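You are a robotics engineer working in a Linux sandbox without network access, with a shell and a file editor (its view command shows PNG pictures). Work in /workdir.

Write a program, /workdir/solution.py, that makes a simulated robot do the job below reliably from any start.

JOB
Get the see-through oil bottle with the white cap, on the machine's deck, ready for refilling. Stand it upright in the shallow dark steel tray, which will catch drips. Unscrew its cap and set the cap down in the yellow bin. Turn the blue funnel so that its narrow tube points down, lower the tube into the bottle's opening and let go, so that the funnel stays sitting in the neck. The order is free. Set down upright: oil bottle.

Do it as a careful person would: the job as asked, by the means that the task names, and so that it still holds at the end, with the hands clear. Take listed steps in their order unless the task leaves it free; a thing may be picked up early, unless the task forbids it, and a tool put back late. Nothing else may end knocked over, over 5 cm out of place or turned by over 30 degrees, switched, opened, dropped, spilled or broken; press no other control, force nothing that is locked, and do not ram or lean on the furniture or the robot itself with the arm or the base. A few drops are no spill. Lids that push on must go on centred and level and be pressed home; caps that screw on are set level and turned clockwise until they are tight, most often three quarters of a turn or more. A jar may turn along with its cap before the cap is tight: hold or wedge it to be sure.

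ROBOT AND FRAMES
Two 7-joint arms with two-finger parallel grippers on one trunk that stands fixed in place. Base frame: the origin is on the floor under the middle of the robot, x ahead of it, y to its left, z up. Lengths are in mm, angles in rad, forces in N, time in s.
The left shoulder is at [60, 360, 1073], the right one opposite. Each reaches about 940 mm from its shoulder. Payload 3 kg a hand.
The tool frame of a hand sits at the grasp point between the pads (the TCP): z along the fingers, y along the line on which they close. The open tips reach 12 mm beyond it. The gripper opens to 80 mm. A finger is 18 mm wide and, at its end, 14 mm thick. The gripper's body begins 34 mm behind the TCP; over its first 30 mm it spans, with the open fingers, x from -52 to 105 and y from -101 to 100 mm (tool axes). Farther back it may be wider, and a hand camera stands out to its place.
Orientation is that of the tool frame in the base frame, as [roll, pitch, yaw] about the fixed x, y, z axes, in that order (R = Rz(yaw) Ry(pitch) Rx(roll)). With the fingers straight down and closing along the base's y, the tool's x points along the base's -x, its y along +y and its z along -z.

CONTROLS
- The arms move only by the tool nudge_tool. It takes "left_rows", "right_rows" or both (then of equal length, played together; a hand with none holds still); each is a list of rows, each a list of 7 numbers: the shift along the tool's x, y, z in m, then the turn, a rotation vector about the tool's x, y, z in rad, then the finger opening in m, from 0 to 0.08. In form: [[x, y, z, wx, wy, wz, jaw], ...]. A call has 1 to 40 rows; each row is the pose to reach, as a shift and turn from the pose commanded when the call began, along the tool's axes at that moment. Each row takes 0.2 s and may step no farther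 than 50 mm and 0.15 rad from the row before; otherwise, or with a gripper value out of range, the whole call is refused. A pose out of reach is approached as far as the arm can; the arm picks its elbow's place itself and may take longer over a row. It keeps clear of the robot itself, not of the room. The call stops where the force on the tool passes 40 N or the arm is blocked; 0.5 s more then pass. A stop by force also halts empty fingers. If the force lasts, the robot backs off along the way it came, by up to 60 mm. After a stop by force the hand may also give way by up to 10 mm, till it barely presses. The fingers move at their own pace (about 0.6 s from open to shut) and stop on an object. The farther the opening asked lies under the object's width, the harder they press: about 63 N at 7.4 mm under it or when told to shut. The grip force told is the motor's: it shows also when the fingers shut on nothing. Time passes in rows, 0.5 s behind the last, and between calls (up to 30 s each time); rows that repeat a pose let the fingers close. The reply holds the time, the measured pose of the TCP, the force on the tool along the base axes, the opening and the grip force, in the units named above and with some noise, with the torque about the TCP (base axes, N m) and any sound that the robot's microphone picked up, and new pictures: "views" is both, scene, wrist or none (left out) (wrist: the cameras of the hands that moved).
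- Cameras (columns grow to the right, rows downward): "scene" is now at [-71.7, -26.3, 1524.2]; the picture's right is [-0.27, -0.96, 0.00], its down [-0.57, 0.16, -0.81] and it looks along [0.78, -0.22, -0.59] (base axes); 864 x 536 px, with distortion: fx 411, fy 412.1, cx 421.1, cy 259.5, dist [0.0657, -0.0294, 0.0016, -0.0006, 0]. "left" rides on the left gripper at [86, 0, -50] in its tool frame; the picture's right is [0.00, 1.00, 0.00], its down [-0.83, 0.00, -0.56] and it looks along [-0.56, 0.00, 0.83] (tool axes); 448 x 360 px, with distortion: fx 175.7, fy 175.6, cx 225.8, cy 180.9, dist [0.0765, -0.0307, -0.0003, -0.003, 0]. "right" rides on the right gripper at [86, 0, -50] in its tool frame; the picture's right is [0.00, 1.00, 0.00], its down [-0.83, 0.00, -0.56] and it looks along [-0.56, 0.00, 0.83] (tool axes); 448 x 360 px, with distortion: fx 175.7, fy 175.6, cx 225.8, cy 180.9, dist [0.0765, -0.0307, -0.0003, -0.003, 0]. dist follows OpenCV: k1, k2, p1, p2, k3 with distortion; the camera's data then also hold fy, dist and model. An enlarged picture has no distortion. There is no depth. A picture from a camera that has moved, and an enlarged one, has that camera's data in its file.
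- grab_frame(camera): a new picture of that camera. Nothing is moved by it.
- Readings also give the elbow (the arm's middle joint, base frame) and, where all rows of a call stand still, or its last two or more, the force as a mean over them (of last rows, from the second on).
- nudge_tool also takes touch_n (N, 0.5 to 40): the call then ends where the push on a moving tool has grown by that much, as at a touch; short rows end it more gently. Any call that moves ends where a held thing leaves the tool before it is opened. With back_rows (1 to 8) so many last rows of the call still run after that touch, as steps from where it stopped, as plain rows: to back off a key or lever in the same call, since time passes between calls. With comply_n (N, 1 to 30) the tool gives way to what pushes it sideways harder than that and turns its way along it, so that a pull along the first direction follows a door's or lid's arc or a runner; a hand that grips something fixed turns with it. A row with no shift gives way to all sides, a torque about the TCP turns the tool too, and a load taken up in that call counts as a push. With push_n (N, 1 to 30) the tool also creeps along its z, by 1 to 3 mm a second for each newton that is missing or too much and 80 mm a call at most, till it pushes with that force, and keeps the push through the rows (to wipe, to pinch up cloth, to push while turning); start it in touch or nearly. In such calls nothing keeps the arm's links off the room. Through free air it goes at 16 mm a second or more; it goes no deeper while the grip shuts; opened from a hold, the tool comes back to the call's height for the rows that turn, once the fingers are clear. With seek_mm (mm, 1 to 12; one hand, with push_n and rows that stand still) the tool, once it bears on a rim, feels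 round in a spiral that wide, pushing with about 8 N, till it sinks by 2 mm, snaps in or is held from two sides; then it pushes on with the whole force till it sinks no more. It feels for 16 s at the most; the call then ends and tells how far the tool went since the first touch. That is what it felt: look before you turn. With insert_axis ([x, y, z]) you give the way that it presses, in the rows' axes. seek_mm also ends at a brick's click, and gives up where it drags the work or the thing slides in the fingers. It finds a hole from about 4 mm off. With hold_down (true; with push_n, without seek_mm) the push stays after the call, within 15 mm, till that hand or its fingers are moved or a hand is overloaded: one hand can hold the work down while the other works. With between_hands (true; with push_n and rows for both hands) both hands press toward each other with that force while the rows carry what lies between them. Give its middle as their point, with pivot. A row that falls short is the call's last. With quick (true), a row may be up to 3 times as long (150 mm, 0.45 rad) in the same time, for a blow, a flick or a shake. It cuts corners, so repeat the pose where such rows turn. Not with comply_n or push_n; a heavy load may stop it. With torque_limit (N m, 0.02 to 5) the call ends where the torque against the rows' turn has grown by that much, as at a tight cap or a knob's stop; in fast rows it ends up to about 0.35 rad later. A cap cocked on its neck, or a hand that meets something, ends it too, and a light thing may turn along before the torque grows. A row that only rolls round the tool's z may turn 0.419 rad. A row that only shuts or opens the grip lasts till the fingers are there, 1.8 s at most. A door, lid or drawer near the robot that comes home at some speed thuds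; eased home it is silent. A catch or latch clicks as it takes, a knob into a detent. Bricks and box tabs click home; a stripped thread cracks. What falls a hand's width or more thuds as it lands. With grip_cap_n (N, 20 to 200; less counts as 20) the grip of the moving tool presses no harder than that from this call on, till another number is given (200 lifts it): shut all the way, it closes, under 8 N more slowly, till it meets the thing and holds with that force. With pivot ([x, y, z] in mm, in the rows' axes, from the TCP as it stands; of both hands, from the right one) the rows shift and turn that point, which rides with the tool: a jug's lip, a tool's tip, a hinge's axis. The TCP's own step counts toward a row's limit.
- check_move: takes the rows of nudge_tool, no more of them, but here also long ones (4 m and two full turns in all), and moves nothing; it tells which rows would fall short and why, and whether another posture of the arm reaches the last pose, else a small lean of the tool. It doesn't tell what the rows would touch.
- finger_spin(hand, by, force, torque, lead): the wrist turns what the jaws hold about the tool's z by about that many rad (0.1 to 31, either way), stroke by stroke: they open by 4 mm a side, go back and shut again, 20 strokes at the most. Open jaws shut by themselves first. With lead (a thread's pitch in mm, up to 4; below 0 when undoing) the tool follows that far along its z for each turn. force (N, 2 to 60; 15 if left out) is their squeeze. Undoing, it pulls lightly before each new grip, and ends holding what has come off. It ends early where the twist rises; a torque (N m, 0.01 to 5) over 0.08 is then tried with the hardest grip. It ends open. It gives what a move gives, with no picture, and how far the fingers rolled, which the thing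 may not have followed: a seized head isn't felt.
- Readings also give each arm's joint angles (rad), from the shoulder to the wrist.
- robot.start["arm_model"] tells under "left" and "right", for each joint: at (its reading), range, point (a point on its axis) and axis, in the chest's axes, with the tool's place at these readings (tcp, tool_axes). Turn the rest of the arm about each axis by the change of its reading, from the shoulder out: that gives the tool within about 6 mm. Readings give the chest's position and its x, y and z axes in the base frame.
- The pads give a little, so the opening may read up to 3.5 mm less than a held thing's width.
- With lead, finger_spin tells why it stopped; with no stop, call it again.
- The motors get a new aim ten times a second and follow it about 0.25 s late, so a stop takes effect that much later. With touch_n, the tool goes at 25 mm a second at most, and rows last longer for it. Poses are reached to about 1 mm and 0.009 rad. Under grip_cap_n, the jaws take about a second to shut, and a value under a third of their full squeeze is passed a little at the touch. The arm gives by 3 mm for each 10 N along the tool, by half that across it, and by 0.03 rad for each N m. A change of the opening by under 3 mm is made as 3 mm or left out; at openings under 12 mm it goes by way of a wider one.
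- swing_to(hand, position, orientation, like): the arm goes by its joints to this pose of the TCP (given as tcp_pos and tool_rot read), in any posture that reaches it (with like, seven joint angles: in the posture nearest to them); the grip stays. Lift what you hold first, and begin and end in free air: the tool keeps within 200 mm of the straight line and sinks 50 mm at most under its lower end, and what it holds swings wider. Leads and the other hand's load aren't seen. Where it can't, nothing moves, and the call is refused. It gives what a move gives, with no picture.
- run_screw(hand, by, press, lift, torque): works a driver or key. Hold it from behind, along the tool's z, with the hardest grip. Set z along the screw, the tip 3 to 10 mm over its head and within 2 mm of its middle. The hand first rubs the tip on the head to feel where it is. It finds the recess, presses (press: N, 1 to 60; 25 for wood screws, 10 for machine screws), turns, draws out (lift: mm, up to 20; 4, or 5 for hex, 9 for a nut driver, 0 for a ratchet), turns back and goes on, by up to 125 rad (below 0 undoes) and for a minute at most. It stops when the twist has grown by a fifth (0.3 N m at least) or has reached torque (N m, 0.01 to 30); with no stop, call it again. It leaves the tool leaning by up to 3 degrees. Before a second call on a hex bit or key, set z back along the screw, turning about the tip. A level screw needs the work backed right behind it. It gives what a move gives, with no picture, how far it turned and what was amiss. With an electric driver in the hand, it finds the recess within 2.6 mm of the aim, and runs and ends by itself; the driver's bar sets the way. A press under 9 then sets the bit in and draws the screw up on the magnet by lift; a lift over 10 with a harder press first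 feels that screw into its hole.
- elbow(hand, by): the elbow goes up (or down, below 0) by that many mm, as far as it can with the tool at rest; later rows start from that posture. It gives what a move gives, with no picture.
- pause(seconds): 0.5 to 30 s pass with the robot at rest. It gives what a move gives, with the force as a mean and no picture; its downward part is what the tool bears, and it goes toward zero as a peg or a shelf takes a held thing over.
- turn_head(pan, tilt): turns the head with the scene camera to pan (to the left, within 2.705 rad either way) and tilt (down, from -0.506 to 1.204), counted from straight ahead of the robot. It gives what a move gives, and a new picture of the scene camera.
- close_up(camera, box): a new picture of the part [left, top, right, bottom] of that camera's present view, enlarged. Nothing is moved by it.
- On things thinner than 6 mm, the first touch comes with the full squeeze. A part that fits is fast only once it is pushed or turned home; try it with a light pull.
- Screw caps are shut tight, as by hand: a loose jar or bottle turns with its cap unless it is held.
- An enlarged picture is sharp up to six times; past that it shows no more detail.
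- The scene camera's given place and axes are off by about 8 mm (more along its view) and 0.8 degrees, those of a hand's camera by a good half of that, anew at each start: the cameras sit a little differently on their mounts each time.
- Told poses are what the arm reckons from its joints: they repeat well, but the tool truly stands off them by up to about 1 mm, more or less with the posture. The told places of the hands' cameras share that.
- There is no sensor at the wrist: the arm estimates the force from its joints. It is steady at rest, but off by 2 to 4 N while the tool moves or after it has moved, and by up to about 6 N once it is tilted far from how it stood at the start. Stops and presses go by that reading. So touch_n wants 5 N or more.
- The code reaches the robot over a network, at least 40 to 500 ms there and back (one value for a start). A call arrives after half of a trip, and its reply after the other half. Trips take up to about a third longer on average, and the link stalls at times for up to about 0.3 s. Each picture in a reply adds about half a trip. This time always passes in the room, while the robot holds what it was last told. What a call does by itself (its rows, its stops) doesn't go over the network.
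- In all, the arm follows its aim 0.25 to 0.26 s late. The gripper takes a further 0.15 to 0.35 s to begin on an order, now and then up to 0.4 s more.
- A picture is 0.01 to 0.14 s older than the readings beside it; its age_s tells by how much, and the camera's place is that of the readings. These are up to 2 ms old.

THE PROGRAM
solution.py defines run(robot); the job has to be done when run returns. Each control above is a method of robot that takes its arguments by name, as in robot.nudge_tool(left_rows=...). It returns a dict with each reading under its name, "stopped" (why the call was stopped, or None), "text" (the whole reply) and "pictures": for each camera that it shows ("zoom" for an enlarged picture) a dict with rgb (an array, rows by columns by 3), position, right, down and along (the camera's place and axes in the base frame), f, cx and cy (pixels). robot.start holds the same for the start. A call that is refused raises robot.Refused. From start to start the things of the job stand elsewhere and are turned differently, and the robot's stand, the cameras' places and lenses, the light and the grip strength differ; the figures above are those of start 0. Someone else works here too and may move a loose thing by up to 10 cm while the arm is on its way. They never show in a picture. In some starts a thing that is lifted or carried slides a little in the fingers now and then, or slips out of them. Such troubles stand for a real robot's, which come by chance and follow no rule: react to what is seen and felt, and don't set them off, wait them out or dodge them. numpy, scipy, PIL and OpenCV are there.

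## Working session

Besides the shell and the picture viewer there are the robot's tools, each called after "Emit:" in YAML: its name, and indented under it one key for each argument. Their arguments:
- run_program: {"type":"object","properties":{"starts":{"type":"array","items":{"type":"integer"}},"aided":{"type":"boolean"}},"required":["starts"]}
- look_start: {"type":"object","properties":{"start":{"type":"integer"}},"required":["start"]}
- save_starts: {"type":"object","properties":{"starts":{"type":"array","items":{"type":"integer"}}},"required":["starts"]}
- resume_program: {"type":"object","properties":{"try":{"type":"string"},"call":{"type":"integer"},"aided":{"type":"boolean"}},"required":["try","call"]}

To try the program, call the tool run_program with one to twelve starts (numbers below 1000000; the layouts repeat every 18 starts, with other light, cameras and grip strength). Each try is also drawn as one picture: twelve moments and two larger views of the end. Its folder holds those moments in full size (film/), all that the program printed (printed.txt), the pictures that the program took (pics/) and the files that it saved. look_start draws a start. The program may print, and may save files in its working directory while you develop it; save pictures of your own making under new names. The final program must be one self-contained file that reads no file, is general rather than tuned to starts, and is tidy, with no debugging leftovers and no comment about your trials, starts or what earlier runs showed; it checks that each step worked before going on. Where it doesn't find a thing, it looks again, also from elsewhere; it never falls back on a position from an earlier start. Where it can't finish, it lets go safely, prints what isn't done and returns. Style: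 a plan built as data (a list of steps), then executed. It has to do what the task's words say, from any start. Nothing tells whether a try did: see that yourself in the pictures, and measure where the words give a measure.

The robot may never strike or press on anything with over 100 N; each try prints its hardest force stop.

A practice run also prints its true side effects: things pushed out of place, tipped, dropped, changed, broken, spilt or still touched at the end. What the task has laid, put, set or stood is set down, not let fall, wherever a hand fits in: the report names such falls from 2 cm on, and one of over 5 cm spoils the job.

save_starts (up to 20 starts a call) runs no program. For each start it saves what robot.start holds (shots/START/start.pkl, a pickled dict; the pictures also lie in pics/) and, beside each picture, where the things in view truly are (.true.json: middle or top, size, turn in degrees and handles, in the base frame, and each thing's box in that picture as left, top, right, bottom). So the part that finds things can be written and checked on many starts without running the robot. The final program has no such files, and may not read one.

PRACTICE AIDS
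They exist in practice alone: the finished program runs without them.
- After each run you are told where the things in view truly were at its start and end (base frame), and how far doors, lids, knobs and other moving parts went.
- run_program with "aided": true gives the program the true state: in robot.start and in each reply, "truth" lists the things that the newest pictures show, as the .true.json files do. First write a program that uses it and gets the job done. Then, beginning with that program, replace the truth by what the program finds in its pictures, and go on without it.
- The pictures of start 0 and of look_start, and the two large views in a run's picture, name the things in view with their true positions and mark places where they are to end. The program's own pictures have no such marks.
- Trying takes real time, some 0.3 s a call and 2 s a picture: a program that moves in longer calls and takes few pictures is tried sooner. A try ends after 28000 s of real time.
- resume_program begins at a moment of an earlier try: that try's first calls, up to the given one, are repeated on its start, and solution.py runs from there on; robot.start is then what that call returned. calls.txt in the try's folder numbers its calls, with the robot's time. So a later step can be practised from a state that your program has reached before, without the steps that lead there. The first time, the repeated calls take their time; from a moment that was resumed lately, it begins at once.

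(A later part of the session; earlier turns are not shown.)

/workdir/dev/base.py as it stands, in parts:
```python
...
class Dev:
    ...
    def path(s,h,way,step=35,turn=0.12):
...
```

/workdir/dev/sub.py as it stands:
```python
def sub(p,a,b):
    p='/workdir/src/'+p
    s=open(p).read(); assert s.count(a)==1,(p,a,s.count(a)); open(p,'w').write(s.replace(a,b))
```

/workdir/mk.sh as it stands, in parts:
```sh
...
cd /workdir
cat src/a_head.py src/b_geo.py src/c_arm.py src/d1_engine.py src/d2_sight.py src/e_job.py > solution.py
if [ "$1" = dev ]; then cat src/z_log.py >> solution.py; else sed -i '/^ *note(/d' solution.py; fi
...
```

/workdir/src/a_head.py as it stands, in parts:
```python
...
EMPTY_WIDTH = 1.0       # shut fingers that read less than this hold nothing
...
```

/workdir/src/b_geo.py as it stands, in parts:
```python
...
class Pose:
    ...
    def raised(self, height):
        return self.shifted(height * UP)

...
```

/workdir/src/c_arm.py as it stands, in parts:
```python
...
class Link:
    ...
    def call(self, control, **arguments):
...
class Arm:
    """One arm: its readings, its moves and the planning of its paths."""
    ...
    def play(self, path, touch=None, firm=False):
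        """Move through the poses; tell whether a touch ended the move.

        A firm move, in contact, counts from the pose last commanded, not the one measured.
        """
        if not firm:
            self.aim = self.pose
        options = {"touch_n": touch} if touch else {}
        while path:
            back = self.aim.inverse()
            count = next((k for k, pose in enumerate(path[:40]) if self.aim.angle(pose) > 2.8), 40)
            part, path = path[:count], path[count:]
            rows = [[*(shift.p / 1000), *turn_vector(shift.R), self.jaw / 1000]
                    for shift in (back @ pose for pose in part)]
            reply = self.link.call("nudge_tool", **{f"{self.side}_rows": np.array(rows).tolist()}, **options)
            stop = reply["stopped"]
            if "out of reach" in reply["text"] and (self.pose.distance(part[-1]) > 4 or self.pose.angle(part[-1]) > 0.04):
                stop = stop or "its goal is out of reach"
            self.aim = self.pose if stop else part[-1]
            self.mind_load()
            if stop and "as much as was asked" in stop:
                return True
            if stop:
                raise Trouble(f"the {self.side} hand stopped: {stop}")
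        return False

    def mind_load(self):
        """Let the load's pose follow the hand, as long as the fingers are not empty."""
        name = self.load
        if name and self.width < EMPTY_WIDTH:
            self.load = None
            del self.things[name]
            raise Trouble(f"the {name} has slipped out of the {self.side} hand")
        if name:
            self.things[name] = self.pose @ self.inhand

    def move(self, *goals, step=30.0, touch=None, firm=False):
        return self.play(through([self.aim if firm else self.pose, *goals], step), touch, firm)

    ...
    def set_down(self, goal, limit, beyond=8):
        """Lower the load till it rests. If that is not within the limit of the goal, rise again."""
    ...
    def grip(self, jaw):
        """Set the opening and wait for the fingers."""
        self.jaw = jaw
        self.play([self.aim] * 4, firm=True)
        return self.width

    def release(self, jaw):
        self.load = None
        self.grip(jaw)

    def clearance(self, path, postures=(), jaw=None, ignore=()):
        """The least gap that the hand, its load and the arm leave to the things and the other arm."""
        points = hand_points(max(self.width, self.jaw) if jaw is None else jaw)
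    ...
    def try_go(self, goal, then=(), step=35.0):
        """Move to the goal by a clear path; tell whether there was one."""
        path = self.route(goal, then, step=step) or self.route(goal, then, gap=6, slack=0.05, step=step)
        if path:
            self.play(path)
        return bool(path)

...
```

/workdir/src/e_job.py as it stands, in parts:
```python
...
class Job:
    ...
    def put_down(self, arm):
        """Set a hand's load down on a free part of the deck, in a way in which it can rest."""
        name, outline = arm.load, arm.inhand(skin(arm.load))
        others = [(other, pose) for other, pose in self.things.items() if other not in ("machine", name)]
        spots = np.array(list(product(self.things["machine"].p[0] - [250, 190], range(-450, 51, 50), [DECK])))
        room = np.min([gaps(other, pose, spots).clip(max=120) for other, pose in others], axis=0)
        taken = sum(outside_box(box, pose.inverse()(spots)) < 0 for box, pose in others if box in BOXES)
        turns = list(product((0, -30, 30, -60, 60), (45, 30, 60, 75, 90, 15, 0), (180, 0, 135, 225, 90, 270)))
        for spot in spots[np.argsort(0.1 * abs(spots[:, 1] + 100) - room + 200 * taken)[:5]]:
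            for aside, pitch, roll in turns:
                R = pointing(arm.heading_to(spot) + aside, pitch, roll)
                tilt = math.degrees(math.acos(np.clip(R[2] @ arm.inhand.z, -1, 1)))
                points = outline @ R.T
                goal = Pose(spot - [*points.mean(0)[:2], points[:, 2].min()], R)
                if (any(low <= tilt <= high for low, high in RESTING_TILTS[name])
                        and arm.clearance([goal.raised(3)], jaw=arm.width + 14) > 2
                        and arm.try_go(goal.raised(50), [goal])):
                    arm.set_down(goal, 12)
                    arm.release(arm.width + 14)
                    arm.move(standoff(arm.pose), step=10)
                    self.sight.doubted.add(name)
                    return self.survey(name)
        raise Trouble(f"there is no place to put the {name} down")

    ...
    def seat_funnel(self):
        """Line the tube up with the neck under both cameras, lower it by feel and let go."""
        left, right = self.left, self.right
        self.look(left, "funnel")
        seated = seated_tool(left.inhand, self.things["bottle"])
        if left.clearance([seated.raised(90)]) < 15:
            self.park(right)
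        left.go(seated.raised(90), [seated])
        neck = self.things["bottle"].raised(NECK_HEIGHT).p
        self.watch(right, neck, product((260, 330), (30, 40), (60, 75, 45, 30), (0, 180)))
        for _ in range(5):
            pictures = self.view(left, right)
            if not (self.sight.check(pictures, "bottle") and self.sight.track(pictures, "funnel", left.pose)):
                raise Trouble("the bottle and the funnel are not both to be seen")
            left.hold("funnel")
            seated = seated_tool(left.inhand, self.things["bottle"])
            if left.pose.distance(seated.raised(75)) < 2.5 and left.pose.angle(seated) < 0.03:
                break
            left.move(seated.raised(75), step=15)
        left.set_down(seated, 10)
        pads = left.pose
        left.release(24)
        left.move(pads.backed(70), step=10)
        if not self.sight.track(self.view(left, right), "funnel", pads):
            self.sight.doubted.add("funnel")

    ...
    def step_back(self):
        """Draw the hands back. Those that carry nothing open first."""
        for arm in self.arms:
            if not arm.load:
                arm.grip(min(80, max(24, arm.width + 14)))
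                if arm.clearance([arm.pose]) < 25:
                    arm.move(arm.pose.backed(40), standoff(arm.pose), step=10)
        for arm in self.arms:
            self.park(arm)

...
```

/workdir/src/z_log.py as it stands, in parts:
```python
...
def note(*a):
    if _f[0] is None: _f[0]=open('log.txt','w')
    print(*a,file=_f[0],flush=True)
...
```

```bash
cd /workdir && cut -c1-200 runs/019_start106/log.txt | grep -v "^      \*" | head -150
```

```text
== calibrate the hand cameras
1 l t2.4 n9 [559.2 400.1 1250.8] F[0.6 0.8 -0.5] w79.9/0.1 q[0.11 -0.3 -0.17 1.97 -0.04 1.29 -0.04]
2 r t3.9 n4 [690.4 -399.5 1250.2] F[-0.4 1.5 -0.7] w79.9/0.1 q[-0.01 0.21 -0.06 1.35 0.02 1.52 -0.08]
   3 see machine x1 ok q0.87/0.43 n5 [ 955.8 -289.4  860. ] tilt 0.0 yaw 0 
4 r t6.2 n6 [731.8 -290.6 1195.4] F[0.3 0.6 1.0] w79.9/0.0 q[0.09 0.02 0.01 2.03 -0.25 0.31 0.3]
5 r t8.7 n4 [731.8 -290.6 1195.1] F[0.5 1.1 0.9] w0.0/51.3 q[0.09 0.02 0.01 2.03 -0.24 0.31 0.3]
7 r t10.8 n4 [731.7 -290.4 1195.2] F[0.9 0.4 0.6] w79.9/0.1 q[0.09 0.02 0.01 2.03 -0.24 0.31 0.3]
   cal 0.94 [ 0.3  2.9 12.7]
8 r t14.0 n7 [559.5 -399.1 1249.9] F[1.7 0.9 0.9] w79.9/0.0 q[0.03 -0.3 -0.1 1.98 -0.02 1.28 -0.07]
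9 l t18.3 n14 [718.2 -36.3 1194.4] F[2.0 -0.7 0.0] w79.9/0.2 q[0.44 0.31 0.12 1.66 -0.1 0.39 0.08]
10 l t21.3 n4 [718.2 -37.9 1194.4] F[0.9 2.3 1.3] w0.0/52.1 q[0.44 0.31 0.11 1.66 -0.1 0.39 0.09]
12 l t23.4 n4 [717.8 -37.8 1194.2] F[2.2 1.5 -0.3] w79.9/0.1 q[0.44 0.31 0.11 1.66 -0.1 0.39 0.09]
   cal 0.97 [-2.3  3.9 -2.2]
13 l t28.8 n14 [560.6 399.2 1249.6] F[0.2 1.1 -2.1] w79.9/0.1 q[0.12 -0.3 -0.17 1.97 -0.04 1.28 -0.04]
cpu 3.0
== stand the bottle in the tray
14 r t30.2 n4 [689.9 -400.4 1251.0] F[0.2 1.2 -0.1] w79.9/0.2 q[0.03 0.21 -0.11 1.35 0.03 1.51 -0.08]
   15 see machine x1 ok q0.93/0.67 n5 [ 959.1 -279.6  860. ] tilt 0.0 yaw 0 
16 r t33.7 n8 [691.7 -131.5 1248.4] F[1.3 2.1 -0.4] w79.9/0.0 q[0.32 0.39 0.05 1.1 -0.04 1.59 0.37]
18 l t36.9 n8 [689.6 171.4 1251.2] F[0.3 1.2 -1.5] w79.9/0.0 q[0.28 0.31 0.02 1.2 -0.03 1.56 0.3]
   19 see tray x3 ok q0.86/0.76 n15 [807.1 179.6 860.2] tilt 0.0 yaw 94 err [-0.9  0.6  0.2] dtilt 0.0
   19 see bin x3 ok q0.98/0.50 n15 [ 835.3 -448.6  860.2] tilt 0.0 yaw 54 err [-1.7 -0.6  0.2] dtilt 0.0
   19 see bottle x3 ok q0.96/0.32 n15 [ 923.9 -217.9  860.2] tilt 0.0 yaw 0 err [-1.1  0.1  0.2] dtilt 0.0
   19 see funnel x3 ok q0.94/0.18 n16 [ 777.4 -163.4  860. ] tilt 0.0 yaw 87 err [-0.1  1.6  0.5] dtilt 0.0
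20 l t70.0 n8 [559.5 398.7 1249.8] F[1.3 0.8 -1.0] w79.9/0.0 q[0.09 -0.3 -0.15 1.97 -0.04 1.29 -0.05]
21 r t73.3 n7 [870.3 -216.7 1126.8] F[0.6 0.3 0.2] w55.9/0.1 q[0.24 0.54 -0.08 1.46 -0.25 0.38 0.39]
   22 see bottle x1 ok q1.11/0.00 n1 [ 921.7 -217.6  860.3] tilt 0.0 yaw 0 err [-3.3  0.4  0.3] dtilt 0.0
23 r t76.1 n4 [891.5 -217.0 1087.7] F[-2.8 -0.2 -0.1] w55.9/0.0 q[0.24 0.65 -0.09 1.39 -0.26 0.34 0.39]
24 r t78.5 n9 [920.2 -217.4 1059.5] F[-0.8 0.4 -0.3] w55.9/0.1 q[0.21 0.79 -0.06 1.22 -0.23 0.36 0.36]
   25 see bottle x1 ok q1.10/0.00 n1 [ 923.9 -217.8  859.9] tilt 0.0 yaw 0 err [-1.1  0.2 -0.1] dtilt 0.0
26 r t80.7 n4 [920.4 -217.5 1059.5] F[-0.6 0.5 -1.5] w32.4/67.9 q[0.21 0.79 -0.06 1.22 -0.23 0.36 0.36]
27 r t81.8 n2 [919.8 -218.1 1069.3] F[0.4 1.1 -4.7] w32.4/67.9 q[0.2 0.78 -0.06 1.22 -0.22 0.38 0.35]
28 r t84.8 n8 [860.2 -218.3 1114.5] F[0.2 0.1 -5.2] w32.4/67.6 q[0.25 0.52 -0.09 1.53 -0.26 0.33 0.4]
29 r t90.6 n23 [726.8 143.0 1119.7] F[1.4 -0.5 -2.8] w32.4/67.9 q[0.49 0.6 0.19 1.42 -0.22 0.35 0.14]
   30 see bottle x1 ok q0.82/0.00 n1 [728.9 150.5 920.1] tilt 1.7 yaw 37 err [-1.2  0.7  0.1] dtilt 0.7
   31 see tray x1 ok q0.82/0.54 n6 [807.4 179.2 860. ] tilt 0.0 yaw 94 err [-0.6  0.2  0. ] dtilt 0.0
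32 r t93.8 n1 [729.3 141.1 1118.3] F[-0.1 1.1 -3.6] w32.4/68.1 q[0.48 0.6 0.2 1.4 -0.23 0.39 0.11]
33 r t97.7 n16 [728.4 141.4 1064.0] F[1.6 0.2 -3.5] w32.4/68.0 q[0.5 0.65 0.18 1.46 -0.25 0.27 0.14] >> stopped in row 16 (right hand): the force on the tool changed by as much as was asked; the comma
34 r t98.5 n1 [728.6 141.6 1065.6] F[1.3 0.4 -4.9] w32.4/67.4 q[0.49 0.65 0.18 1.45 -0.25 0.27 0.14]
35 r t99.8 n3 [728.5 141.7 1063.8] F[1.0 -0.1 -3.5] w32.4/68.1 q[0.5 0.65 0.17 1.46 -0.25 0.27 0.14] >> stopped in row 3 (right hand): the force on the tool changed by as much as was asked; the comman
36 r t101.6 n4 [728.5 141.7 1063.8] F[1.8 0.0 -0.7] w46.4/0.2 q[0.5 0.65 0.17 1.46 -0.25 0.27 0.14]
   37 see bottle x1 ok q0.98/0.00 n1 [729.4 144.7 864.1] tilt 0.2 yaw 38 err [0.2 0.3 0.1] dtilt 0.2
38 r t103.5 n5 [706.5 124.3 1092.6] F[0.6 1.6 0.1] w46.4/0.1 q[0.47 0.53 0.19 1.59 -0.24 0.26 0.13]
cpu 50.7
== unscrew the cap
39 l t109.6 n22 [700.3 222.8 961.6] F[-0.2 1.6 0.9] w79.9/0.1 q[0.04 0.53 -0.12 1.98 1.8 1.41 0.63]
   40 see bottle x1 ok q1.04/0.00 n1 [730.4 144.7 863.3] tilt 0.2 yaw 38 err [ 1.2  0.3 -0.7] dtilt 0.2
41 l t111.9 n4 [713.3 189.0 957.1] F[1.3 1.1 1.6] w79.9/0.0 q[0.07 0.56 -0.08 1.94 1.85 1.36 0.63]
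42 l t114.2 n8 [727.2 152.2 955.7] F[0.3 0.9 -0.2] w79.9/0.1 q[0.11 0.6 -0.05 1.87 1.89 1.3 0.64]
   43 see bottle x1 ok q1.06/0.00 n1 [729.9 145.  863.1] tilt 0.2 yaw 38 err [ 0.8  0.6 -0.9] dtilt 0.2
44 l t116.8 n4 [727.7 152.4 956.1] F[1.9 1.5 -0.5] w70.7/67.7 q[0.11 0.6 -0.05 1.87 1.89 1.3 0.64]
   45 see bottle x1 ok q0.89/0.34 n6 [730.8 145.7 864.3] tilt 0.2 yaw 38 err [0.7 1.3 0.3] dtilt 0.2
46 r t119.5 n7 [728.9 144.5 1063.4] F[1.2 -0.6 -0.2] w46.4/0.0 q[0.78 0.67 -0.17 1.4 -0.41 0.36 0.68]
47 r t121.3 n4 [729.7 144.6 1063.6] F[1.6 -1.3 -0.9] w32.4/68.4 q[0.78 0.67 -0.17 1.4 -0.41 0.36 0.68]
48 r t123.9 n10 [730.0 144.5 1064.7] F[1.3 -0.9 1.8] w32.4/67.9 q[0.04 0.88 0.83 1.3 -0.13 0.56 -0.73]
49 r t125.1 n3 [730.7 144.3 1066.0] F[0.8 0.0 -9.9] w32.4/68.3 q[0.04 0.88 0.83 1.29 -0.13 0.56 -0.73]
50 r t125.9 n1 [730.3 144.2 1064.7] F[1.4 -0.6 -3.1] w32.4/68.6 q[0.04 0.88 0.83 1.3 -0.13 0.56 -0.73]
51 r t127.8 n4 [729.9 144.5 1063.4] F[0.2 0.9 -1.4] w45.6/0.1 q[0.04 0.88 0.83 1.3 -0.13 0.55 -0.73]
52 r t130.4 n10 [729.9 144.9 1063.9] F[-0.2 0.1 0.9] w45.6/0.0 q[0.79 0.67 -0.18 1.4 -0.39 0.36 0.67]
53 r t132.2 n4 [729.9 145.0 1063.8] F[0.5 1.0 -0.3] w32.4/68.2 q[0.79 0.67 -0.18 1.4 -0.39 0.36 0.67]
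54 r t134.8 n10 [729.8 144.3 1064.9] F[0.6 0.4 2.2] w32.7/67.8 q[0.04 0.88 0.83 1.29 -0.11 0.56 -0.74]
55 r t136.1 n3 [730.7 145.3 1067.5] F[-0.2 -0.9 -9.7] w32.7/68.1 q[0.05 0.88 0.82 1.28 -0.11 0.58 -0.74]
56 r t136.9 n1 [730.5 144.6 1064.9] F[-1.6 -0.8 -1.0] w32.7/67.6 q[0.04 0.88 0.83 1.29 -0.11 0.56 -0.74]
57 r t138.7 n4 [730.2 144.9 1063.8] F[-0.9 0.0 1.0] w45.6/0.0 q[0.04 0.88 0.83 1.3 -0.11 0.55 -0.74]
58 r t141.5 n10 [730.2 144.5 1063.6] F[0.6 0.5 -0.4] w45.6/0.1 q[0.8 0.67 -0.21 1.41 -0.37 0.35 0.66]
59 r t143.1 n4 [729.9 144.9 1063.4] F[0.5 0.3 -0.4] w32.4/68.0 q[0.81 0.67 -0.21 1.41 -0.37 0.35 0.66]
60 r t145.7 n10 [730.3 144.3 1064.4] F[-0.2 0.2 2.6] w32.4/68.6 q[0.04 0.88 0.82 1.3 -0.09 0.56 -0.76]
61 r t146.9 n3 [730.4 144.6 1067.1] F[0.3 0.9 -10.1] w32.7/67.5 q[0.04 0.88 0.82 1.29 -0.09 0.56 -0.76]
62 r t147.8 n1 [730.2 144.3 1064.7] F[1.0 1.5 -0.6] w32.7/67.5 q[0.04 0.88 0.82 1.3 -0.09 0.55 -0.76]
63 r t149.6 n4 [730.9 143.5 1063.3] F[0.8 0.3 0.9] w45.6/0.0 q[0.04 0.88 0.82 1.3 -0.09 0.55 -0.76]
64 r t152.4 n10 [729.3 145.5 1063.8] F[0.5 -0.3 0.2] w45.6/0.1 q[0.82 0.67 -0.22 1.41 -0.35 0.34 0.65]
65 r t154.2 n4 [729.8 145.5 1063.9] F[0.1 0.8 0.8] w32.4/68.3 q[0.82 0.67 -0.22 1.41 -0.35 0.34 0.65]
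66 r t156.8 n10 [729.5 144.2 1064.7] F[-0.3 1.6 1.1] w32.4/68.0 q[0.05 0.87 0.81 1.3 -0.08 0.55 -0.76]
67 r t158.0 n3 [729.9 145.4 1067.5] F[0.0 1.6 -10.9] w32.4/68.2 q[0.05 0.87 0.81 1.3 -0.08 0.56 -0.75]
68 r t158.8 n1 [729.8 144.8 1065.0] F[-0.7 2.5 -2.3] w32.4/67.8 q[0.05 0.87 0.81 1.3 -0.08 0.55 -0.76]
69 r t160.4 n4 [730.3 145.0 1064.1] F[0.0 0.6 -0.6] w46.4/0.1 q[0.05 0.87 0.81 1.3 -0.08 0.54 -0.77]
70 r t163.1 n10 [729.8 144.8 1064.1] F[0.5 0.4 -0.5] w46.4/0.0 q[0.83 0.67 -0.23 1.4 -0.34 0.35 0.65]
71 r t164.9 n4 [729.6 145.1 1063.8] F[0.3 1.6 0.2] w32.4/68.0 q[0.83 0.67 -0.23 1.4 -0.35 0.35 0.65]
72 r t167.6 n10 [730.6 143.8 1064.8] F[-1.1 1.8 1.1] w32.4/68.3 q[0.05 0.87 0.8 1.3 -0.07 0.55 -0.77]
73 r t168.8 n3 [730.4 143.8 1070.3] F[0.3 1.1 -1.1] w32.4/67.5 q[0.05 0.86 0.8 1.3 -0.07 0.55 -0.77]
74 r t170.0 n3 [730.7 143.7 1085.4] F[0.7 0.5 -1.0] w32.4/68.0 q[0.05 0.84 0.8 1.28 -0.07 0.58 -0.76]
75 r t171.0 n2 [718.1 134.2 1129.6] F[-0.8 1.7 -0.3] w32.4/68.1 q[-0.01 0.77 0.87 1.33 -0.08 0.62 -0.72]
76 l t172.8 n4 [727.6 152.3 956.1] F[-0.4 1.2 1.0] w79.9/0.0 q[0.13 0.6 -0.08 1.87 1.9 1.31 0.65]
77 l t175.1 n8 [701.7 222.2 961.6] F[0.8 -0.2 -1.2] w79.9/0.0 q[0.04 0.53 -0.12 1.98 1.81 1.41 0.63]
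   78 see bottle x1 ok q1.03/0.00 n1 [731.2 143.5 863.5] tilt 0.2 yaw 38 err [ 1.   0.1 -0.5] dtilt 0.2
79 l t180.5 n22 [560.1 401.5 1249.7] F[1.5 0.4 -0.8] w79.9/0.2 q[0.08 -0.3 -0.14 1.98 -0.03 1.28 -0.06]
cpu 1.7
== set the cap down in the bin
80 r t194.4 n18 [805.1 -479.3 1027.5] F[0.2 2.3 0.9] w32.4/68.0 q[-0.11 0.87 0.08 0.87 -0.39 1.53 0.36]
   81 see bin x1 ok q1.06/0.00 n1 [ 836.3 -447.   860.8] tilt 0.0 yaw 54 err [-0.7  1.   0.8] dtilt 0.0
82 r t196.2 n1 [806.2 -477.4 997.9] F[0.3 1.1 0.7] w32.4/68.3 q[-0.15 0.87 0.14 0.94 -0.44 1.46 0.41]
83 r t202.2 n23 [807.1 -478.1 910.5] F[0.0 1.6 -0.3] w32.4/68.7 q[-0.14 0.94 0.12 1.03 -0.45 1.31 0.46]
84 r t204.0 n4 [807.1 -478.1 910.5] F[-0.1 1.8 -0.3] w46.2/0.1 q[-0.14 0.94 0.12 1.03 -0.45 1.31 0.46]
85 r t206.3 n8 [805.1 -480.1 1027.5] F[-1.4 3.1 -0.8] w46.2/0.1 q[-0.13 0.86 0.11 0.89 -0.41 1.52 0.37]
86 r t210.4 n17 [835.9 -400.1 998.6] F[0.5 2.8 0.9] w46.2/0.1 q[-0.02 0.93 0.22 0.9 -0.77 1.46 -1.32]
   87 see bin x1 ok q1.09/0.00 n1 [ 837.1 -448.7  861.5] tilt 0.0 yaw 54 err [ 0.1 -0.7  1.5] dtilt 0.0
   87 see cap x1 ok q0.88/0.18 n5 [ 790.9 -468.1  872. ] tilt 0.0 yaw 0 err [-0.1 -0.1 -0. ] dtilt 0.0
cpu 10.1
== turn the funnel over
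88 r t215.8 n17 [724.7 -175.1 1027.9] F[-0.5 -0.4 0.5] w43.2/0.0 q[0.13 0.3 0.04 2.07 -0.85 -0.02 0.81]
   89 see funnel x1 ok q1.06/0.00 n1 [ 777.6 -164.6  860. ] tilt 0.0 yaw 90 err [-0.4  0.4  0.5] dtilt 0.0
90 r t218.6 n4 [748.6 -172.7 989.3] F[0.2 3.0 0.4] w43.2/0.0 q[0.13 0.44 0.03 1.98 -0.86 -0.08 0.77]
91 r t221.0 n9 [776.8 -164.1 961.5] F[-1.3 1.8 0.0] w43.2/0.0 q[0.14 0.56 0.02 1.86 -0.84 -0.09 0.76]
   92 see funnel x1 ok q1.04/0.00 n1 [ 777.6 -164.4  860.1] tilt 0.0 yaw 90 err [-0.4  0.6  0.6] dtilt 0.0
93 r t223.5 n4 [776.7 -164.2 961.7] F[-1.1 1.6 -0.5] w15.9/68.3 q[0.14 0.56 0.02 1.86 -0.84 -0.09 0.76]
94 r t224.5 n2 [776.8 -163.9 971.6] F[0.9 1.9 -0.3] w15.9/68.0 q[0.11 0.55 0.06 1.86 -0.83 -0.06 0.74]
95 r t226.9 n5 [776.3 -164.1 1016.4] F[-1.1 0.4 0.1] w15.9/68.5 q[-0.07 0.48 0.28 1.87 -0.8 0.04 0.65]
96 r t232.4 n24 [715.6 -206.5 1100.1] F[0.0 -1.7 -1.4] w15.9/67.6 q[-1.18 1.12 1.56 2.14 0.25 0.13 1.67]
   97 see funnel x1 ok q0.85/0.00 n1 [ 760.2 -130.1 1151.2] tilt 122.2 yaw -23 err [1.3 1.6 0.8] dtilt 2.2
98 l t238.2 n17 [698.4 -58.2 1206.7] F[0.1 -0.4 0.1] w35.9/0.2 q[0.32 0.36 0.18 1.49 0.94 0.84 1.58]
   100 see funnel x2 ok q0.79/0.42 n5 [ 760.5 -131.  1151.4] tilt 121.8 yaw -22 err [1.4 0.6 1.2] dtilt 1.8
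101 l t241.3 n4 [705.6 -86.7 1180.0] F[-0.2 1.3 0.2] w35.9/0.1 q[0.36 0.44 0.19 1.45 0.95 0.78 1.59]
102 l t243.8 n9 [712.0 -120.4 1157.8] F[1.4 0.7 2.5] w35.9/0.0 q[0.44 0.53 0.15 1.36 0.95 0.74 1.6]
   104 see funnel x2 ok q0.75/0.34 n5 [ 760.7 -131.1 1151. ] tilt 121.3 yaw -23 err [1.2 0.4 1.2] dtilt 1.3
105 l t246.5 n4 [710.7 -121.1 1156.9] F[-3.0 1.0 0.7] w4.6/68.2 q[0.44 0.53 0.15 1.36 0.95 0.75 1.62]
106 r t248.3 n4 [715.2 -207.1 1100.6] F[0.4 -1.1 0.4] w44.0/0.0 q[-1.18 1.12 1.56 2.14 0.26 0.13 1.67]
107 r t249.5 n3 [680.9 -265.3 1118.0] F[1.8 0.7 0.9] w44.0/0.0 q[-1.4 1.1 1.64 2.25 0.26 0.23 1.67]
cpu 4.1
== seat the funnel in the neck
   108 see funnel x1 ok q0.86/0.00 n1 [ 764.  -131.3 1152.7] tilt 122.6 yaw -22 err [ 0.9  1.9 -2.4] dtilt 0.6
109 l t253.4 n10 [694.5 179.2 1206.4] F[0.6 1.7 -0.7] w4.3/68.4 q[0.25 0.03 -0.02 1.87 0.46 0.76 0.78]
110 r t259.9 n24 [675.5 0.2 1172.2] F[-0.6 1.0 0.8] w44.0/0.0 q[-0.63 0.74 1.44 1.67 -0.65 0.85 0.26]
111 r t261.3 n4 [674.1 44.4 1181.8] F[1.1 0.5 0.3] w44.0/0.1 q[-0.39 0.79 1.38 1.43 -0.71 1.09 -0.13]
   113 see bottle x2 ok q0.93/0.32 n11 [731.2 143.5 863.5] tilt 0.2 yaw 38 err [ 1.   0.1 -0.5] dtilt 0.2
   113 see funnel x2 ok q0.86/0.00 n1 [ 730.7  142.1 1219.2] tilt 179.5 yaw -41 err [0.7 1.6 0.6] dtilt -0.5
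114 l t263.7 n2 [695.7 180.5 1191.9] F[0.4 -0.8 -1.3] w4.3/68.2 q[0.25 0.04 -0.02 1.9 0.48 0.73 0.74]
   116 see bottle x2 ok q0.92/0.31 n11 [731.2 143.5 863.5] tilt 0.2 yaw 38 err [ 1.   0.1 -0.5] dtilt 0.2
   116 see funnel x2 ok q0.86/0.00 n1 [ 731.4  143.6 1204.5] tilt 179.7 yaw -42 err [1.  2.2 0.9] dtilt -0.3
117 l t269.8 n21 [695.2 180.8 1120.0] F[0.7 0.5 3.1] w4.3/67.6 q[0.25 0.09 -0.0 2.0 0.59 0.58 0.62] >> stopped in row 21 (left hand): the force on the tool changed by as much as was asked; the command
118 l t270.6 n1 [695.1 180.7 1122.1] F[0.9 0.9 0.4] w4.3/68.4 q[0.25 0.09 -0.0 2.0 0.59 0.58 0.62]
119 l t272.0 n4 [695.1 181.0 1120.3] F[-0.3 0.0 3.3] w4.3/67.8 q[0.25 0.09 -0.0 2.0 0.59 0.58 0.62] >> stopped in row 4 (left hand): the force on the tool changed by as much as was asked; the commande
120 l t273.8 n4 [695.2 180.9 1120.0] F[1.3 -1.4 0.2] w24.3/0.0 q[0.25 0.09 -0.0 2.0 0.59 0.58 0.62]
121 l t276.0 n8 [666.6 209.7 1176.7] F[0.7 0.3 0.3] w24.3/0.1 q[0.22 -0.06 -0.03 2.04 0.54 0.7 0.66]
   123 see funnel x2 ok q0.80/0.00 n2 [ 730.5  144.7 1133.4] tilt 179.2 yaw -45 err [1.2 2.  1. ] dtilt -0.8
cpu 3.6
== clear the hands
124 r t278.1 n4 [674.1 44.7 1181.6] F[1.6 0.8 0.0] w58.1/0.2 q[-0.39 0.79 1.38 1.43 -0.71 1.09 -0.12]
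125 l t279.7 n4 [666.7 209.0 1176.8] F[0.9 0.6 1.2] w38.3/0.1 q[0.22 -0.06 -0.03 2.04 0.52 0.7 0.67]
126 r t284.1 n14 [561.1 -399.5 1249.8] F[-0.8 1.6 -1.5] w58.1/0.1 q[-1.83 0.72 2.16 1.93 -0.64 1.49 0.41]
127 l t286.6 n9 [560.2 400.5 1249.3] F[0.2 1.2 -1.1] w38.3/0.1 q[0.1 -0.3 -0.16 1.98 -0.03 1.28 -0.06]
cpu 0.2
```

```bash
cd /workdir && grep -n -B3 -A6 -E "TROUBLE" runs/018_start15/log.txt | cut -c1-420 | head -24; cat runs/018_start15/printed.txt | head
```

```text
116-77 r t184.6 n16 [858.2 -404.3 1035.5] F[3.1 -2.0 -0.4] w0.0/46.2 q[-0.24 0.8 0.29 1.04 -0.15 1.13 -0.04] >> heard: thud stopped in row 15 (right hand): the held thing left the tool; the commanded pose is now the measured one
117-      * lube oil bottle cap [902.0, -238.0, 874.0] 51.0 159
118-cpu 2.8
119:TROUBLE the cap has slipped out of the right hand
120-78 r t186.5 n4 [858.1 -404.5 1035.3] F[2.6 -1.5 -0.5] w24.1/0.2 q[-0.24 0.8 0.29 1.04 -0.15 1.13 -0.04]
121-      * lube oil bottle cap [916.0, -244.0, 868.0] -27.0 180
122-79 r t188.8 n8 [844.9 -408.1 1104.2] F[1.7 -0.8 -0.3] w24.1/0.1 q[-0.24 0.73 0.29 0.98 -0.13 1.26 -0.05]
123-80 l t190.3 n4 [639.8 300.8 1199.4] F[-1.7 0.1 -2.3] w79.9/0.1 q[0.13 -0.19 -0.11 2.13 0.66 0.77 0.42]
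124-81 r t193.3 n10 [559.3 -400.5 1249.8] F[1.3 -1.2 -1.1] w24.1/0.0 q[-0.39 -0.3 0.25 1.98 0.1 1.29 -0.16]
125-82 l t195.9 n9 [559.7 400.0 1250.1] F[-0.9 -1.5 -1.7] w79.9/0.0 q[0.05 -0.3 -0.12 1.98 -0.03 1.28 -0.06]
Could not set the cap down in the bin: the cap has slipped out of the right hand.
```

```bash
cd /workdir && python3 - <<'EOF'
import sys; sys.path.insert(0,'dev')
from sub import sub
sub('c_arm.py','''            self.mind_load()
''','''            self.mind_load(lost="left the tool" in (stop or ""))
''')
sub('c_arm.py','''    def mind_load(self):
        """Let the load's pose follow the hand, as long as the fingers are not empty."""
        name = self.load
        if name and self.width < EMPTY_WIDTH:''','''    def mind_load(self, lost):
        """Let the load's pose follow the hand, as long as the fingers are not empty."""
        name = self.load
        if name and (lost or self.width < EMPTY_WIDTH):''')
sub('c_arm.py','''    def release(self, jaw):
        self.load = None
        self.grip(jaw)
''','''    def release(self, jaw):
        """Open by degrees, as a thin wall may cling to a pad for a while."""
        self.load = None
        for opening in np.arange(jaw, min(jaw - 1, self.width + 6), -12)[::-1]:
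            self.grip(opening)
''')
sub('e_job.py','''        left.release(24)
''','''        left.release(60)
''')
sub('e_job.py','''                        and arm.clearance([goal.raised(3)], jaw=arm.width + 14) > 2
                        and arm.try_go(goal.raised(50), [goal])):
                    arm.set_down(goal, 12)
                    arm.release(arm.width + 14)''','''                        and arm.clearance([goal.raised(3)], jaw=48) > 2 and arm.try_go(goal.raised(50), [goal])):
                    arm.set_down(goal, 12)
                    arm.release(48)''')
sub('e_job.py','''        arm.release(arm.width + 14)
        arm.move(high, entry''','''        arm.release(arm.width + 14)
        arm.move(high, entry''')
sub('e_job.py','''arm.grip(min(80, max(24, arm.width + 14)))''','''arm.release(min(80, max(44, arm.width + 14)))''')
EOF
cat >> src/z_log.py <<'EOF'

import os as _os
def _queue():
    try:
        lines=open('/workdir/dev/queue.txt').read().split('\n'); open('/workdir/dev/queue.txt','w').write('\n'.join(lines[1:])); return lines[0].split()
    except OSError as e: return []
_prov=[]
_play=Arm.play
def _play2(s,path,touch=None,firm=False):
    if _prov and s.load==_prov[0] and s.side[0]==_prov[1] and len(path)>=9 and not touch and not firm:
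        k=max(1,int(len(path)*float(_prov[2]))); _prov.clear(); _play(s,path[:k]); note('PROVOKED DROP')
        s.link.call('nudge_tool',**{s.side+'_rows':[[0]*6+[0.075]]*4}); return _play(s,[s.pose]*4)
    return _play(s,path,touch,firm)
Arm.play=_play2
_run=run
def run(robot):
    _prov.extend(_queue()); note('provoke',_prov); _run(robot)
EOF
./mk.sh dev; printf 'cap r 0.5\nbottle r 0.3\nfunnel r 0.3\nfunnel l 0.4\n' > dev/queue.txt
```

```text
1426 solution.py
```

Emit:
run_program:
  starts: [3,4,6,7,9]
  aided: true

```text
start 3: the program ran to its end; ended at 288 s after 138 calls; force stops 0; side effects: none; picture: runs/024_start3/film.png
truly, at the start (base frame, mm): lube oil bottle middle [889.0, -321.0, 959.0], turned -75.0 degrees; purge tray middle [838.0, 87.0, 880.0], turned -85.0 degrees; yellow regrind bin middle [727.0, -504.0, 910.0], turned -37.0 degrees; funnel middle [760.0, -120.0, 922.0], turned -90.0 degrees; oil bottle top [889.0, -321.0, 864.0], turned -75.0 degrees
truly, at the end (base frame, mm): lube oil bottle middle [788.0, 50.0, 963.0], turned -47.0 degrees; purge tray middle [838.0, 87.0, 880.0], turned -85.0 degrees; yellow regrind bin middle [727.0, -504.0, 910.0], turned -37.0 degrees; funnel middle [779.0, 47.0, 1070.0], turned -167.0 degrees; oil bottle top [788.0, 50.0, 868.0], turned -47.0 degrees; work gloves middle [768.0, 398.0, 873.0], turned -85.0 degrees; lube oil bottle cap middle [732.0, -578.0, 872.0], turned -132.0 degrees
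truly, parts that move: injection unit slides from 0 (shut) to 240 (open) mm: 0 at the start, 0 to 0 on the way, 0 at the end
Done.

start 4: the program ran to its end; ended at 700 s after 216 calls; force stops 1, the hardest at 42 N; side effects: oil bottle/cap on the floor; picture: runs/024_start4/film.png
truly, at the start (base frame, mm): lube oil bottle middle [749.0, -203.0, 959.0], turned -124.0 degrees; purge tray middle [792.0, 147.0, 880.0], turned 85.0 degrees; yellow regrind bin middle [878.0, -424.0, 910.0], turned -161.0 degrees; funnel middle [810.0, -70.0, 922.0], turned -90.0 degrees; oil bottle top [749.0, -203.0, 864.0], turned -124.0 degrees; lube oil bottle cap middle [749.0, -203.0, 1053.0], turned -124.0 degrees
truly, at the end (base frame, mm): lube oil bottle middle [755.0, 107.0, 963.0], turned -104.0 degrees; purge tray middle [792.0, 147.0, 880.0], turned 85.0 degrees; yellow regrind bin middle [878.0, -424.0, 910.0], turned -161.0 degrees; funnel middle [757.0, 117.0, 1070.0], turned 83.0 degrees; oil bottle top [755.0, 107.0, 868.0], turned -104.0 degrees
truly, parts that move: injection unit slides from 0 (shut) to 240 (open) mm: 0 at the start, 0 to 0 on the way, 0 at the end
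While trying to set the cap down in the bin: the cap has slipped out of the right hand.
While trying to set the cap down in the bin: cannot find the cap.
While trying to set the cap down in the bin: cannot find the cap.
While trying to set the cap down in the bin: cannot find the cap.
While trying to set the cap down in the bin: cannot find the cap.
While trying to turn the funnel over: the left hand stopped: stopped in row 3 (left hand): the force on the tool passed its limit at 42 N (the readings are from after the stop); the commanded pose is now the measured one.
Not done: set the cap down in the bin.

start 6: the program ran to its end; ended at 514 s after 175 calls; force stops 0; side effects: funnel on the floor; picture: runs/024_start6/film.png
truly, at the start (base frame, mm): lube oil bottle middle [767.0, -259.0, 959.0], turned 117.0 degrees; purge tray middle [836.0, 69.0, 880.0], turned -117.0 degrees; yellow regrind bin middle [893.0, -429.0, 910.0], turned -83.0 degrees; funnel middle [933.0, -173.0, 922.0], turned 4.0 degrees; oil bottle top [767.0, -259.0, 864.0], turned 117.0 degrees; lube oil bottle cap middle [767.0, -259.0, 1053.0], turned 117.0 degrees
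truly, at the end (base frame, mm): lube oil bottle middle [799.0, 32.0, 963.0], turned 128.0 degrees; purge tray middle [836.0, 69.0, 880.0], turned -117.0 degrees; yellow regrind bin middle [893.0, -429.0, 910.0], turned -83.0 degrees; oil bottle top [799.0, 32.0, 868.0], turned 128.0 degrees
truly, parts that move: injection unit slides from 0 (shut) to 240 (open) mm: 0 at the start, 0 to 0 on the way, 0 at the end
While trying to seat the funnel in the neck: the funnel has slipped out of the left hand.
While trying to turn the funnel over: cannot find the funnel.
While trying to turn the funnel over: cannot find the funnel.
While trying to turn the funnel over: cannot find the funnel.
While trying to turn the funnel over: cannot find the funnel.
Not done: turn the funnel over; seat the funnel in the neck.

start 7: the program ran to its end; ended at 413 s after 164 calls; force stops 0; side effects: none; picture: runs/024_start7/film.png
truly, at the start (base frame, mm): lube oil bottle middle [675.0, -261.0, 959.0], turned -45.0 degrees; purge tray middle [772.0, 174.0, 880.0], turned -95.0 degrees; yellow regrind bin middle [832.0, -497.0, 910.0], turned 50.0 degrees; funnel middle [900.0, -158.0, 922.0], turned 94.0 degrees; oil bottle top [675.0, -261.0, 864.0], turned -45.0 degrees; lube oil bottle cap middle [675.0, -261.0, 1053.0], turned -45.0 degrees
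truly, at the end (base frame, mm): lube oil bottle middle [732.0, 128.0, 963.0], turned -24.0 degrees; purge tray middle [772.0, 174.0, 880.0], turned -95.0 degrees; yellow regrind bin middle [832.0, -497.0, 910.0], turned 50.0 degrees; funnel middle [738.0, 121.0, 1069.0], turned -52.0 degrees; oil bottle top [732.0, 128.0, 868.0], turned -24.0 degrees; work gloves middle [768.0, 448.0, 873.0], turned -85.0 degrees
truly, parts that move: injection unit slides from 0 (shut) to 240 (open) mm: 0 at the start, 0 to 0 on the way, 0 at the end
While trying to turn the funnel over: the funnel has slipped out of the right hand.
While trying to turn the funnel over: the funnel has slipped out of the right hand.
Done.

start 9: the program ran to its end; ended at 336 s after 143 calls; force stops 0; side effects: none; picture: runs/024_start9/film.png
truly, at the start (base frame, mm): lube oil bottle middle [692.0, -79.0, 959.0], turned 68.0 degrees; purge tray middle [851.0, 109.0, 880.0], turned -86.0 degrees; yellow regrind bin middle [744.0, -347.0, 910.0], turned -5.0 degrees; funnel middle [877.0, -119.0, 922.0], turned -29.0 degrees; oil bottle top [692.0, -79.0, 864.0], turned 68.0 degrees; lube oil bottle cap middle [692.0, -79.0, 1053.0], turned 68.0 degrees
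truly, at the end (base frame, mm): lube oil bottle middle [773.0, 71.0, 963.0], turned 68.0 degrees; purge tray middle [851.0, 109.0, 880.0], turned -86.0 degrees; yellow regrind bin middle [744.0, -347.0, 910.0], turned -5.0 degrees; funnel middle [777.0, 80.0, 1070.0], turned 67.0 degrees; oil bottle top [773.0, 71.0, 868.0], turned 68.0 degrees; work gloves middle [768.0, 448.0, 873.0], turned -85.0 degrees; lube oil bottle cap middle [791.0, -394.0, 872.0], turned 47.0 degrees
truly, parts that move: injection unit slides from 0 (shut) to 240 (open) mm: 0 at the start, 0 to 0 on the way, 0 at the end
Done.
```

```bash
cd /workdir && cat dev/queue.txt; head -1 runs/024_*/log.txt; for s in 4 6 7; do echo "######## $s"; grep -B4 -A7 -E "left the tool|PROVOKED|passed its limit" runs/024_start$s/log.txt | cut -c1-240; done
```

```text
==> runs/024_start3/log.txt <==
provoke []

==> runs/024_start4/log.txt <==
provoke ['cap', 'r', '0.5']

==> runs/024_start6/log.txt <==
provoke ['funnel', 'l', '0.4']

==> runs/024_start7/log.txt <==
provoke ['funnel', 'r', '0.3']

==> runs/024_start9/log.txt <==
provoke ['bottle', 'r', '0.3']
######## 4
cpu 1.3
== set the cap down in the bin
80 r t178.6 n8 [816.4 -127.3 1084.0] F[1.0 -2.4 -0.1] w32.3/68.3 q[-0.18 0.62 0.55 1.43 0.23 0.71 -0.17]
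      * lube oil bottle cap [818.0, -125.0, 1080.0] 119.0 30
PROVOKED DROP
81 r t180.3 n4 [816.6 -127.8 1083.8] F[1.7 -2.2 0.1] w75.2/0.1 q[-0.18 0.62 0.55 1.43 0.23 0.71 -0.17] >> heard: thud
82 r t182.3 n4 [816.5 -127.8 1083.8] F[1.6 -2.2 0.2] w0.0/47.9 q[-0.18 0.62 0.55 1.43 0.23 0.71 -0.17] >> heard: thud, thud
TROUBLE the cap has slipped out of the right hand
83 r t184.1 n4 [816.5 -127.8 1083.8] F[1.7 -2.4 0.1] w8.0/0.0 q[-0.18 0.62 0.55 1.43 0.23 0.71 -0.17]
84 r t185.8 n4 [816.5 -127.7 1083.8] F[1.8 -2.3 0.3] w19.9/0.1 q[-0.18 0.62 0.55 1.43 0.23 0.71 -0.17]
85 r t187.4 n4 [816.5 -127.8 1083.8] F[1.8 -2.2 0.2] w31.9/0.0 q[-0.18 0.62 0.55 1.43 0.23 0.71 -0.17]
86 r t189.0 n4 [816.5 -127.8 1083.8] F[1.6 -2.3 0.3] w44.1/0.0 q[-0.18 0.62 0.55 1.43 0.23 0.71 -0.17]
--
      * funnel [743.0, -173.0, 1120.0] 158.0 120
   171 see funnel x1 ok q0.87/0.00 n1 [ 778.3 -128.6 1149.8] tilt 119.8 yaw 156 err [-1.   1.5  0.7] dtilt -0.2
172 l t626.2 n19 [762.3 -29.8 1130.9] F[-8.0 -4.1 28.0] w36.1/0.1 q[0.05 0.79 0.37 1.17 1.27 1.23 0.34]
   174 see funnel x2 ok q0.81/0.00 n3 [ 777.4 -129.2 1151. ] tilt 121.7 yaw 153 err [-0.5  2.6 -0.9] dtilt 0.7
175 l t628.1 n4 [767.6 -41.4 1127.1] F[-1.0 -1.9 -2.1] w36.1/0.1 q[0.09 0.83 0.35 1.09 1.22 1.24 0.34] >> stops so far: 1, the hardest at 42 N stopped in row 3 (left hand): the force on the tool passed its limit at 42 N (the readings are fr
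TROUBLE the left hand stopped: stopped in row 3 (left hand): the force on the tool passed its limit at 42 N (the readings are from after the stop); the commanded pose is now the measured one
176 l t629.6 n4 [766.3 -41.3 1131.5] F[-3.1 -1.2 -1.5] w50.2/0.0 q[0.08 0.84 0.37 1.09 1.24 1.25 0.32] >> stops so far: 1, the hardest at 42 N
177 l t632.0 n9 [775.6 32.5 1145.4] F[-2.3 -2.1 -2.9] w50.2/0.2 q[-0.03 0.78 0.35 1.14 1.23 1.36 0.31] >> stops so far: 1, the hardest at 42 N
      * lube oil bottle [756.0, 118.0, 965.0] -104.0 6
178 r t634.1 n7 [753.8 -399.7 1230.0] F[1.4 -3.7 -2.0] w16.0/67.9 q[-1.35 0.72 1.42 1.71 0.69 0.83 1.52] >> stops so far: 1, the hardest at 42 N
      * funnel [762.0, -365.0, 1249.0] 158.0 120
179 l t637.5 n14 [560.7 400.5 1249.6] F[-0.9 0.6 -0.7] w50.2/0.0 q[-0.2 -0.29 0.1 1.97 0.05 1.28 -0.11] >> stops so far: 1, the hardest at 42 N
      * lube oil bottle [755.0, 107.0, 963.0] -104.0 0
######## 6
== seat the funnel in the neck
   109 see funnel x1 ok q0.88/0.00 n1 [ 782.4 -127.3 1146.9] tilt 117.4 yaw 92 err [1.  1.1 0.6] dtilt -0.6
110 l t233.0 n4 [743.0 -41.3 1172.7] F[3.8 -1.5 1.3] w3.7/68.0 q[0.42 0.45 0.04 1.43 0.87 0.74 1.13]
      * funnel [776.0, -87.0, 1127.0] 68.0 143
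PROVOKED DROP
111 l t235.0 n4 [743.3 -41.5 1173.5] F[3.4 -2.3 1.8] w74.7/0.0 q[0.42 0.45 0.04 1.43 0.87 0.74 1.13] >> heard: thud, thud, thud
      * funnel [-156.0, -509.0, 41.0] -32.0 108
112 l t237.1 n4 [743.3 -41.5 1173.5] F[3.4 -2.3 1.8] w0.0/51.6 q[0.42 0.45 0.04 1.43 0.87 0.74 1.13]
      * funnel [-313.0, -566.0, 25.0] -142.0 113
TROUBLE the funnel has slipped out of the left hand
113 r t238.7 n4 [701.1 -265.3 1117.9] F[1.0 3.7 -4.2] w58.0/0.2 q[-1.31 0.6 1.46 2.08 1.16 0.56 1.1]
114 l t240.5 n4 [743.3 -41.5 1173.5] F[3.4 -2.3 1.8] w8.1/0.0 q[0.42 0.45 0.04 1.43 0.87 0.74 1.13]
######## 7
95 r t241.7 n5 [900.5 -167.2 1017.0] F[-1.5 0.2 -3.6] w16.1/59.3 q[0.08 0.81 0.19 1.33 -0.09 0.24 -0.09]
      * funnel [900.0, -157.0, 978.0] 94.0 0
96 r t244.0 n7 [845.7 -178.8 1040.4] F[-1.3 -0.4 -0.9] w16.1/59.2 q[-0.26 0.67 0.61 1.65 0.37 0.08 0.12]
      * funnel [848.0, -146.0, 1017.0] 63.0 42
PROVOKED DROP
97 r t246.2 n4 [845.8 -178.7 1040.3] F[-1.5 0.1 -1.0] w75.4/0.0 q[-0.26 0.67 0.61 1.65 0.37 0.08 0.12]
      * funnel [776.0, -59.0, 922.0] 105.0 0
98 r t248.8 n4 [845.8 -178.7 1040.3] F[-1.6 0.0 -1.0] w0.0/45.0 q[-0.26 0.67 0.61 1.65 0.37 0.08 0.12]
TROUBLE the funnel has slipped out of the right hand
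99 r t250.7 n4 [845.8 -178.7 1040.3] F[-1.6 0.1 -0.9] w8.1/0.0 q[-0.26 0.67 0.61 1.65 0.37 0.08 0.12]
100 r t252.7 n4 [845.7 -178.7 1040.3] F[-1.6 0.0 -1.0] w20.0/0.0 q[-0.26 0.67 0.61 1.65 0.37 0.08 0.12]
101 r t254.8 n4 [845.8 -178.7 1040.3] F[-1.6 0.1 -1.0] w32.0/0.1 q[-0.26 0.67 0.61 1.65 0.37 0.08 0.12]
--
118 r t287.2 n2 [777.4 -68.3 971.6] F[-3.8 0.0 -1.2] w16.1/59.3 q[0.23 0.62 0.1 1.68 -1.09 0.12 1.12]
      * funnel [775.0, -59.0, 932.0] 105.0 0
119 r t289.6 n5 [778.0 -68.3 1016.0] F[-2.8 0.9 -1.0] w16.1/59.2 q[0.16 0.55 0.2 1.7 -0.97 0.18 0.97]
      * funnel [776.0, -59.0, 977.0] 105.0 0
120 r t294.5 n29 [739.7 -151.3 1131.7] F[-3.5 0.6 -0.1] w0.0/41.4 q[-0.91 0.64 1.35 2.04 0.23 0.01 1.05] >> heard: thud stopped in row 19 (right hand): the held thing left the tool; the commanded pose is now the measured one
      * funnel [690.0, -95.0, 948.0] -6.0 59
TROUBLE the funnel has slipped out of the right hand
121 r t296.6 n4 [739.9 -151.5 1131.6] F[-3.8 0.6 -0.3] w8.1/0.1 q[-0.91 0.64 1.35 2.04 0.23 0.01 1.05]
      * funnel [737.0, -204.0, 885.0] -23.0 113
122 r t298.4 n4 [739.9 -151.5 1131.6] F[-3.9 0.7 -0.4] w20.0/0.1 q[-0.91 0.64 1.35 2.04 0.23 0.01 1.05]
      * funnel [739.0, -206.0, 885.0] -21.0 113
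123 r t300.5 n4 [739.9 -151.5 1131.6] F[-3.7 0.7 -0.3] w32.0/0.0 q[-0.91 0.64 1.35 2.04 0.23 0.01 1.05]
```

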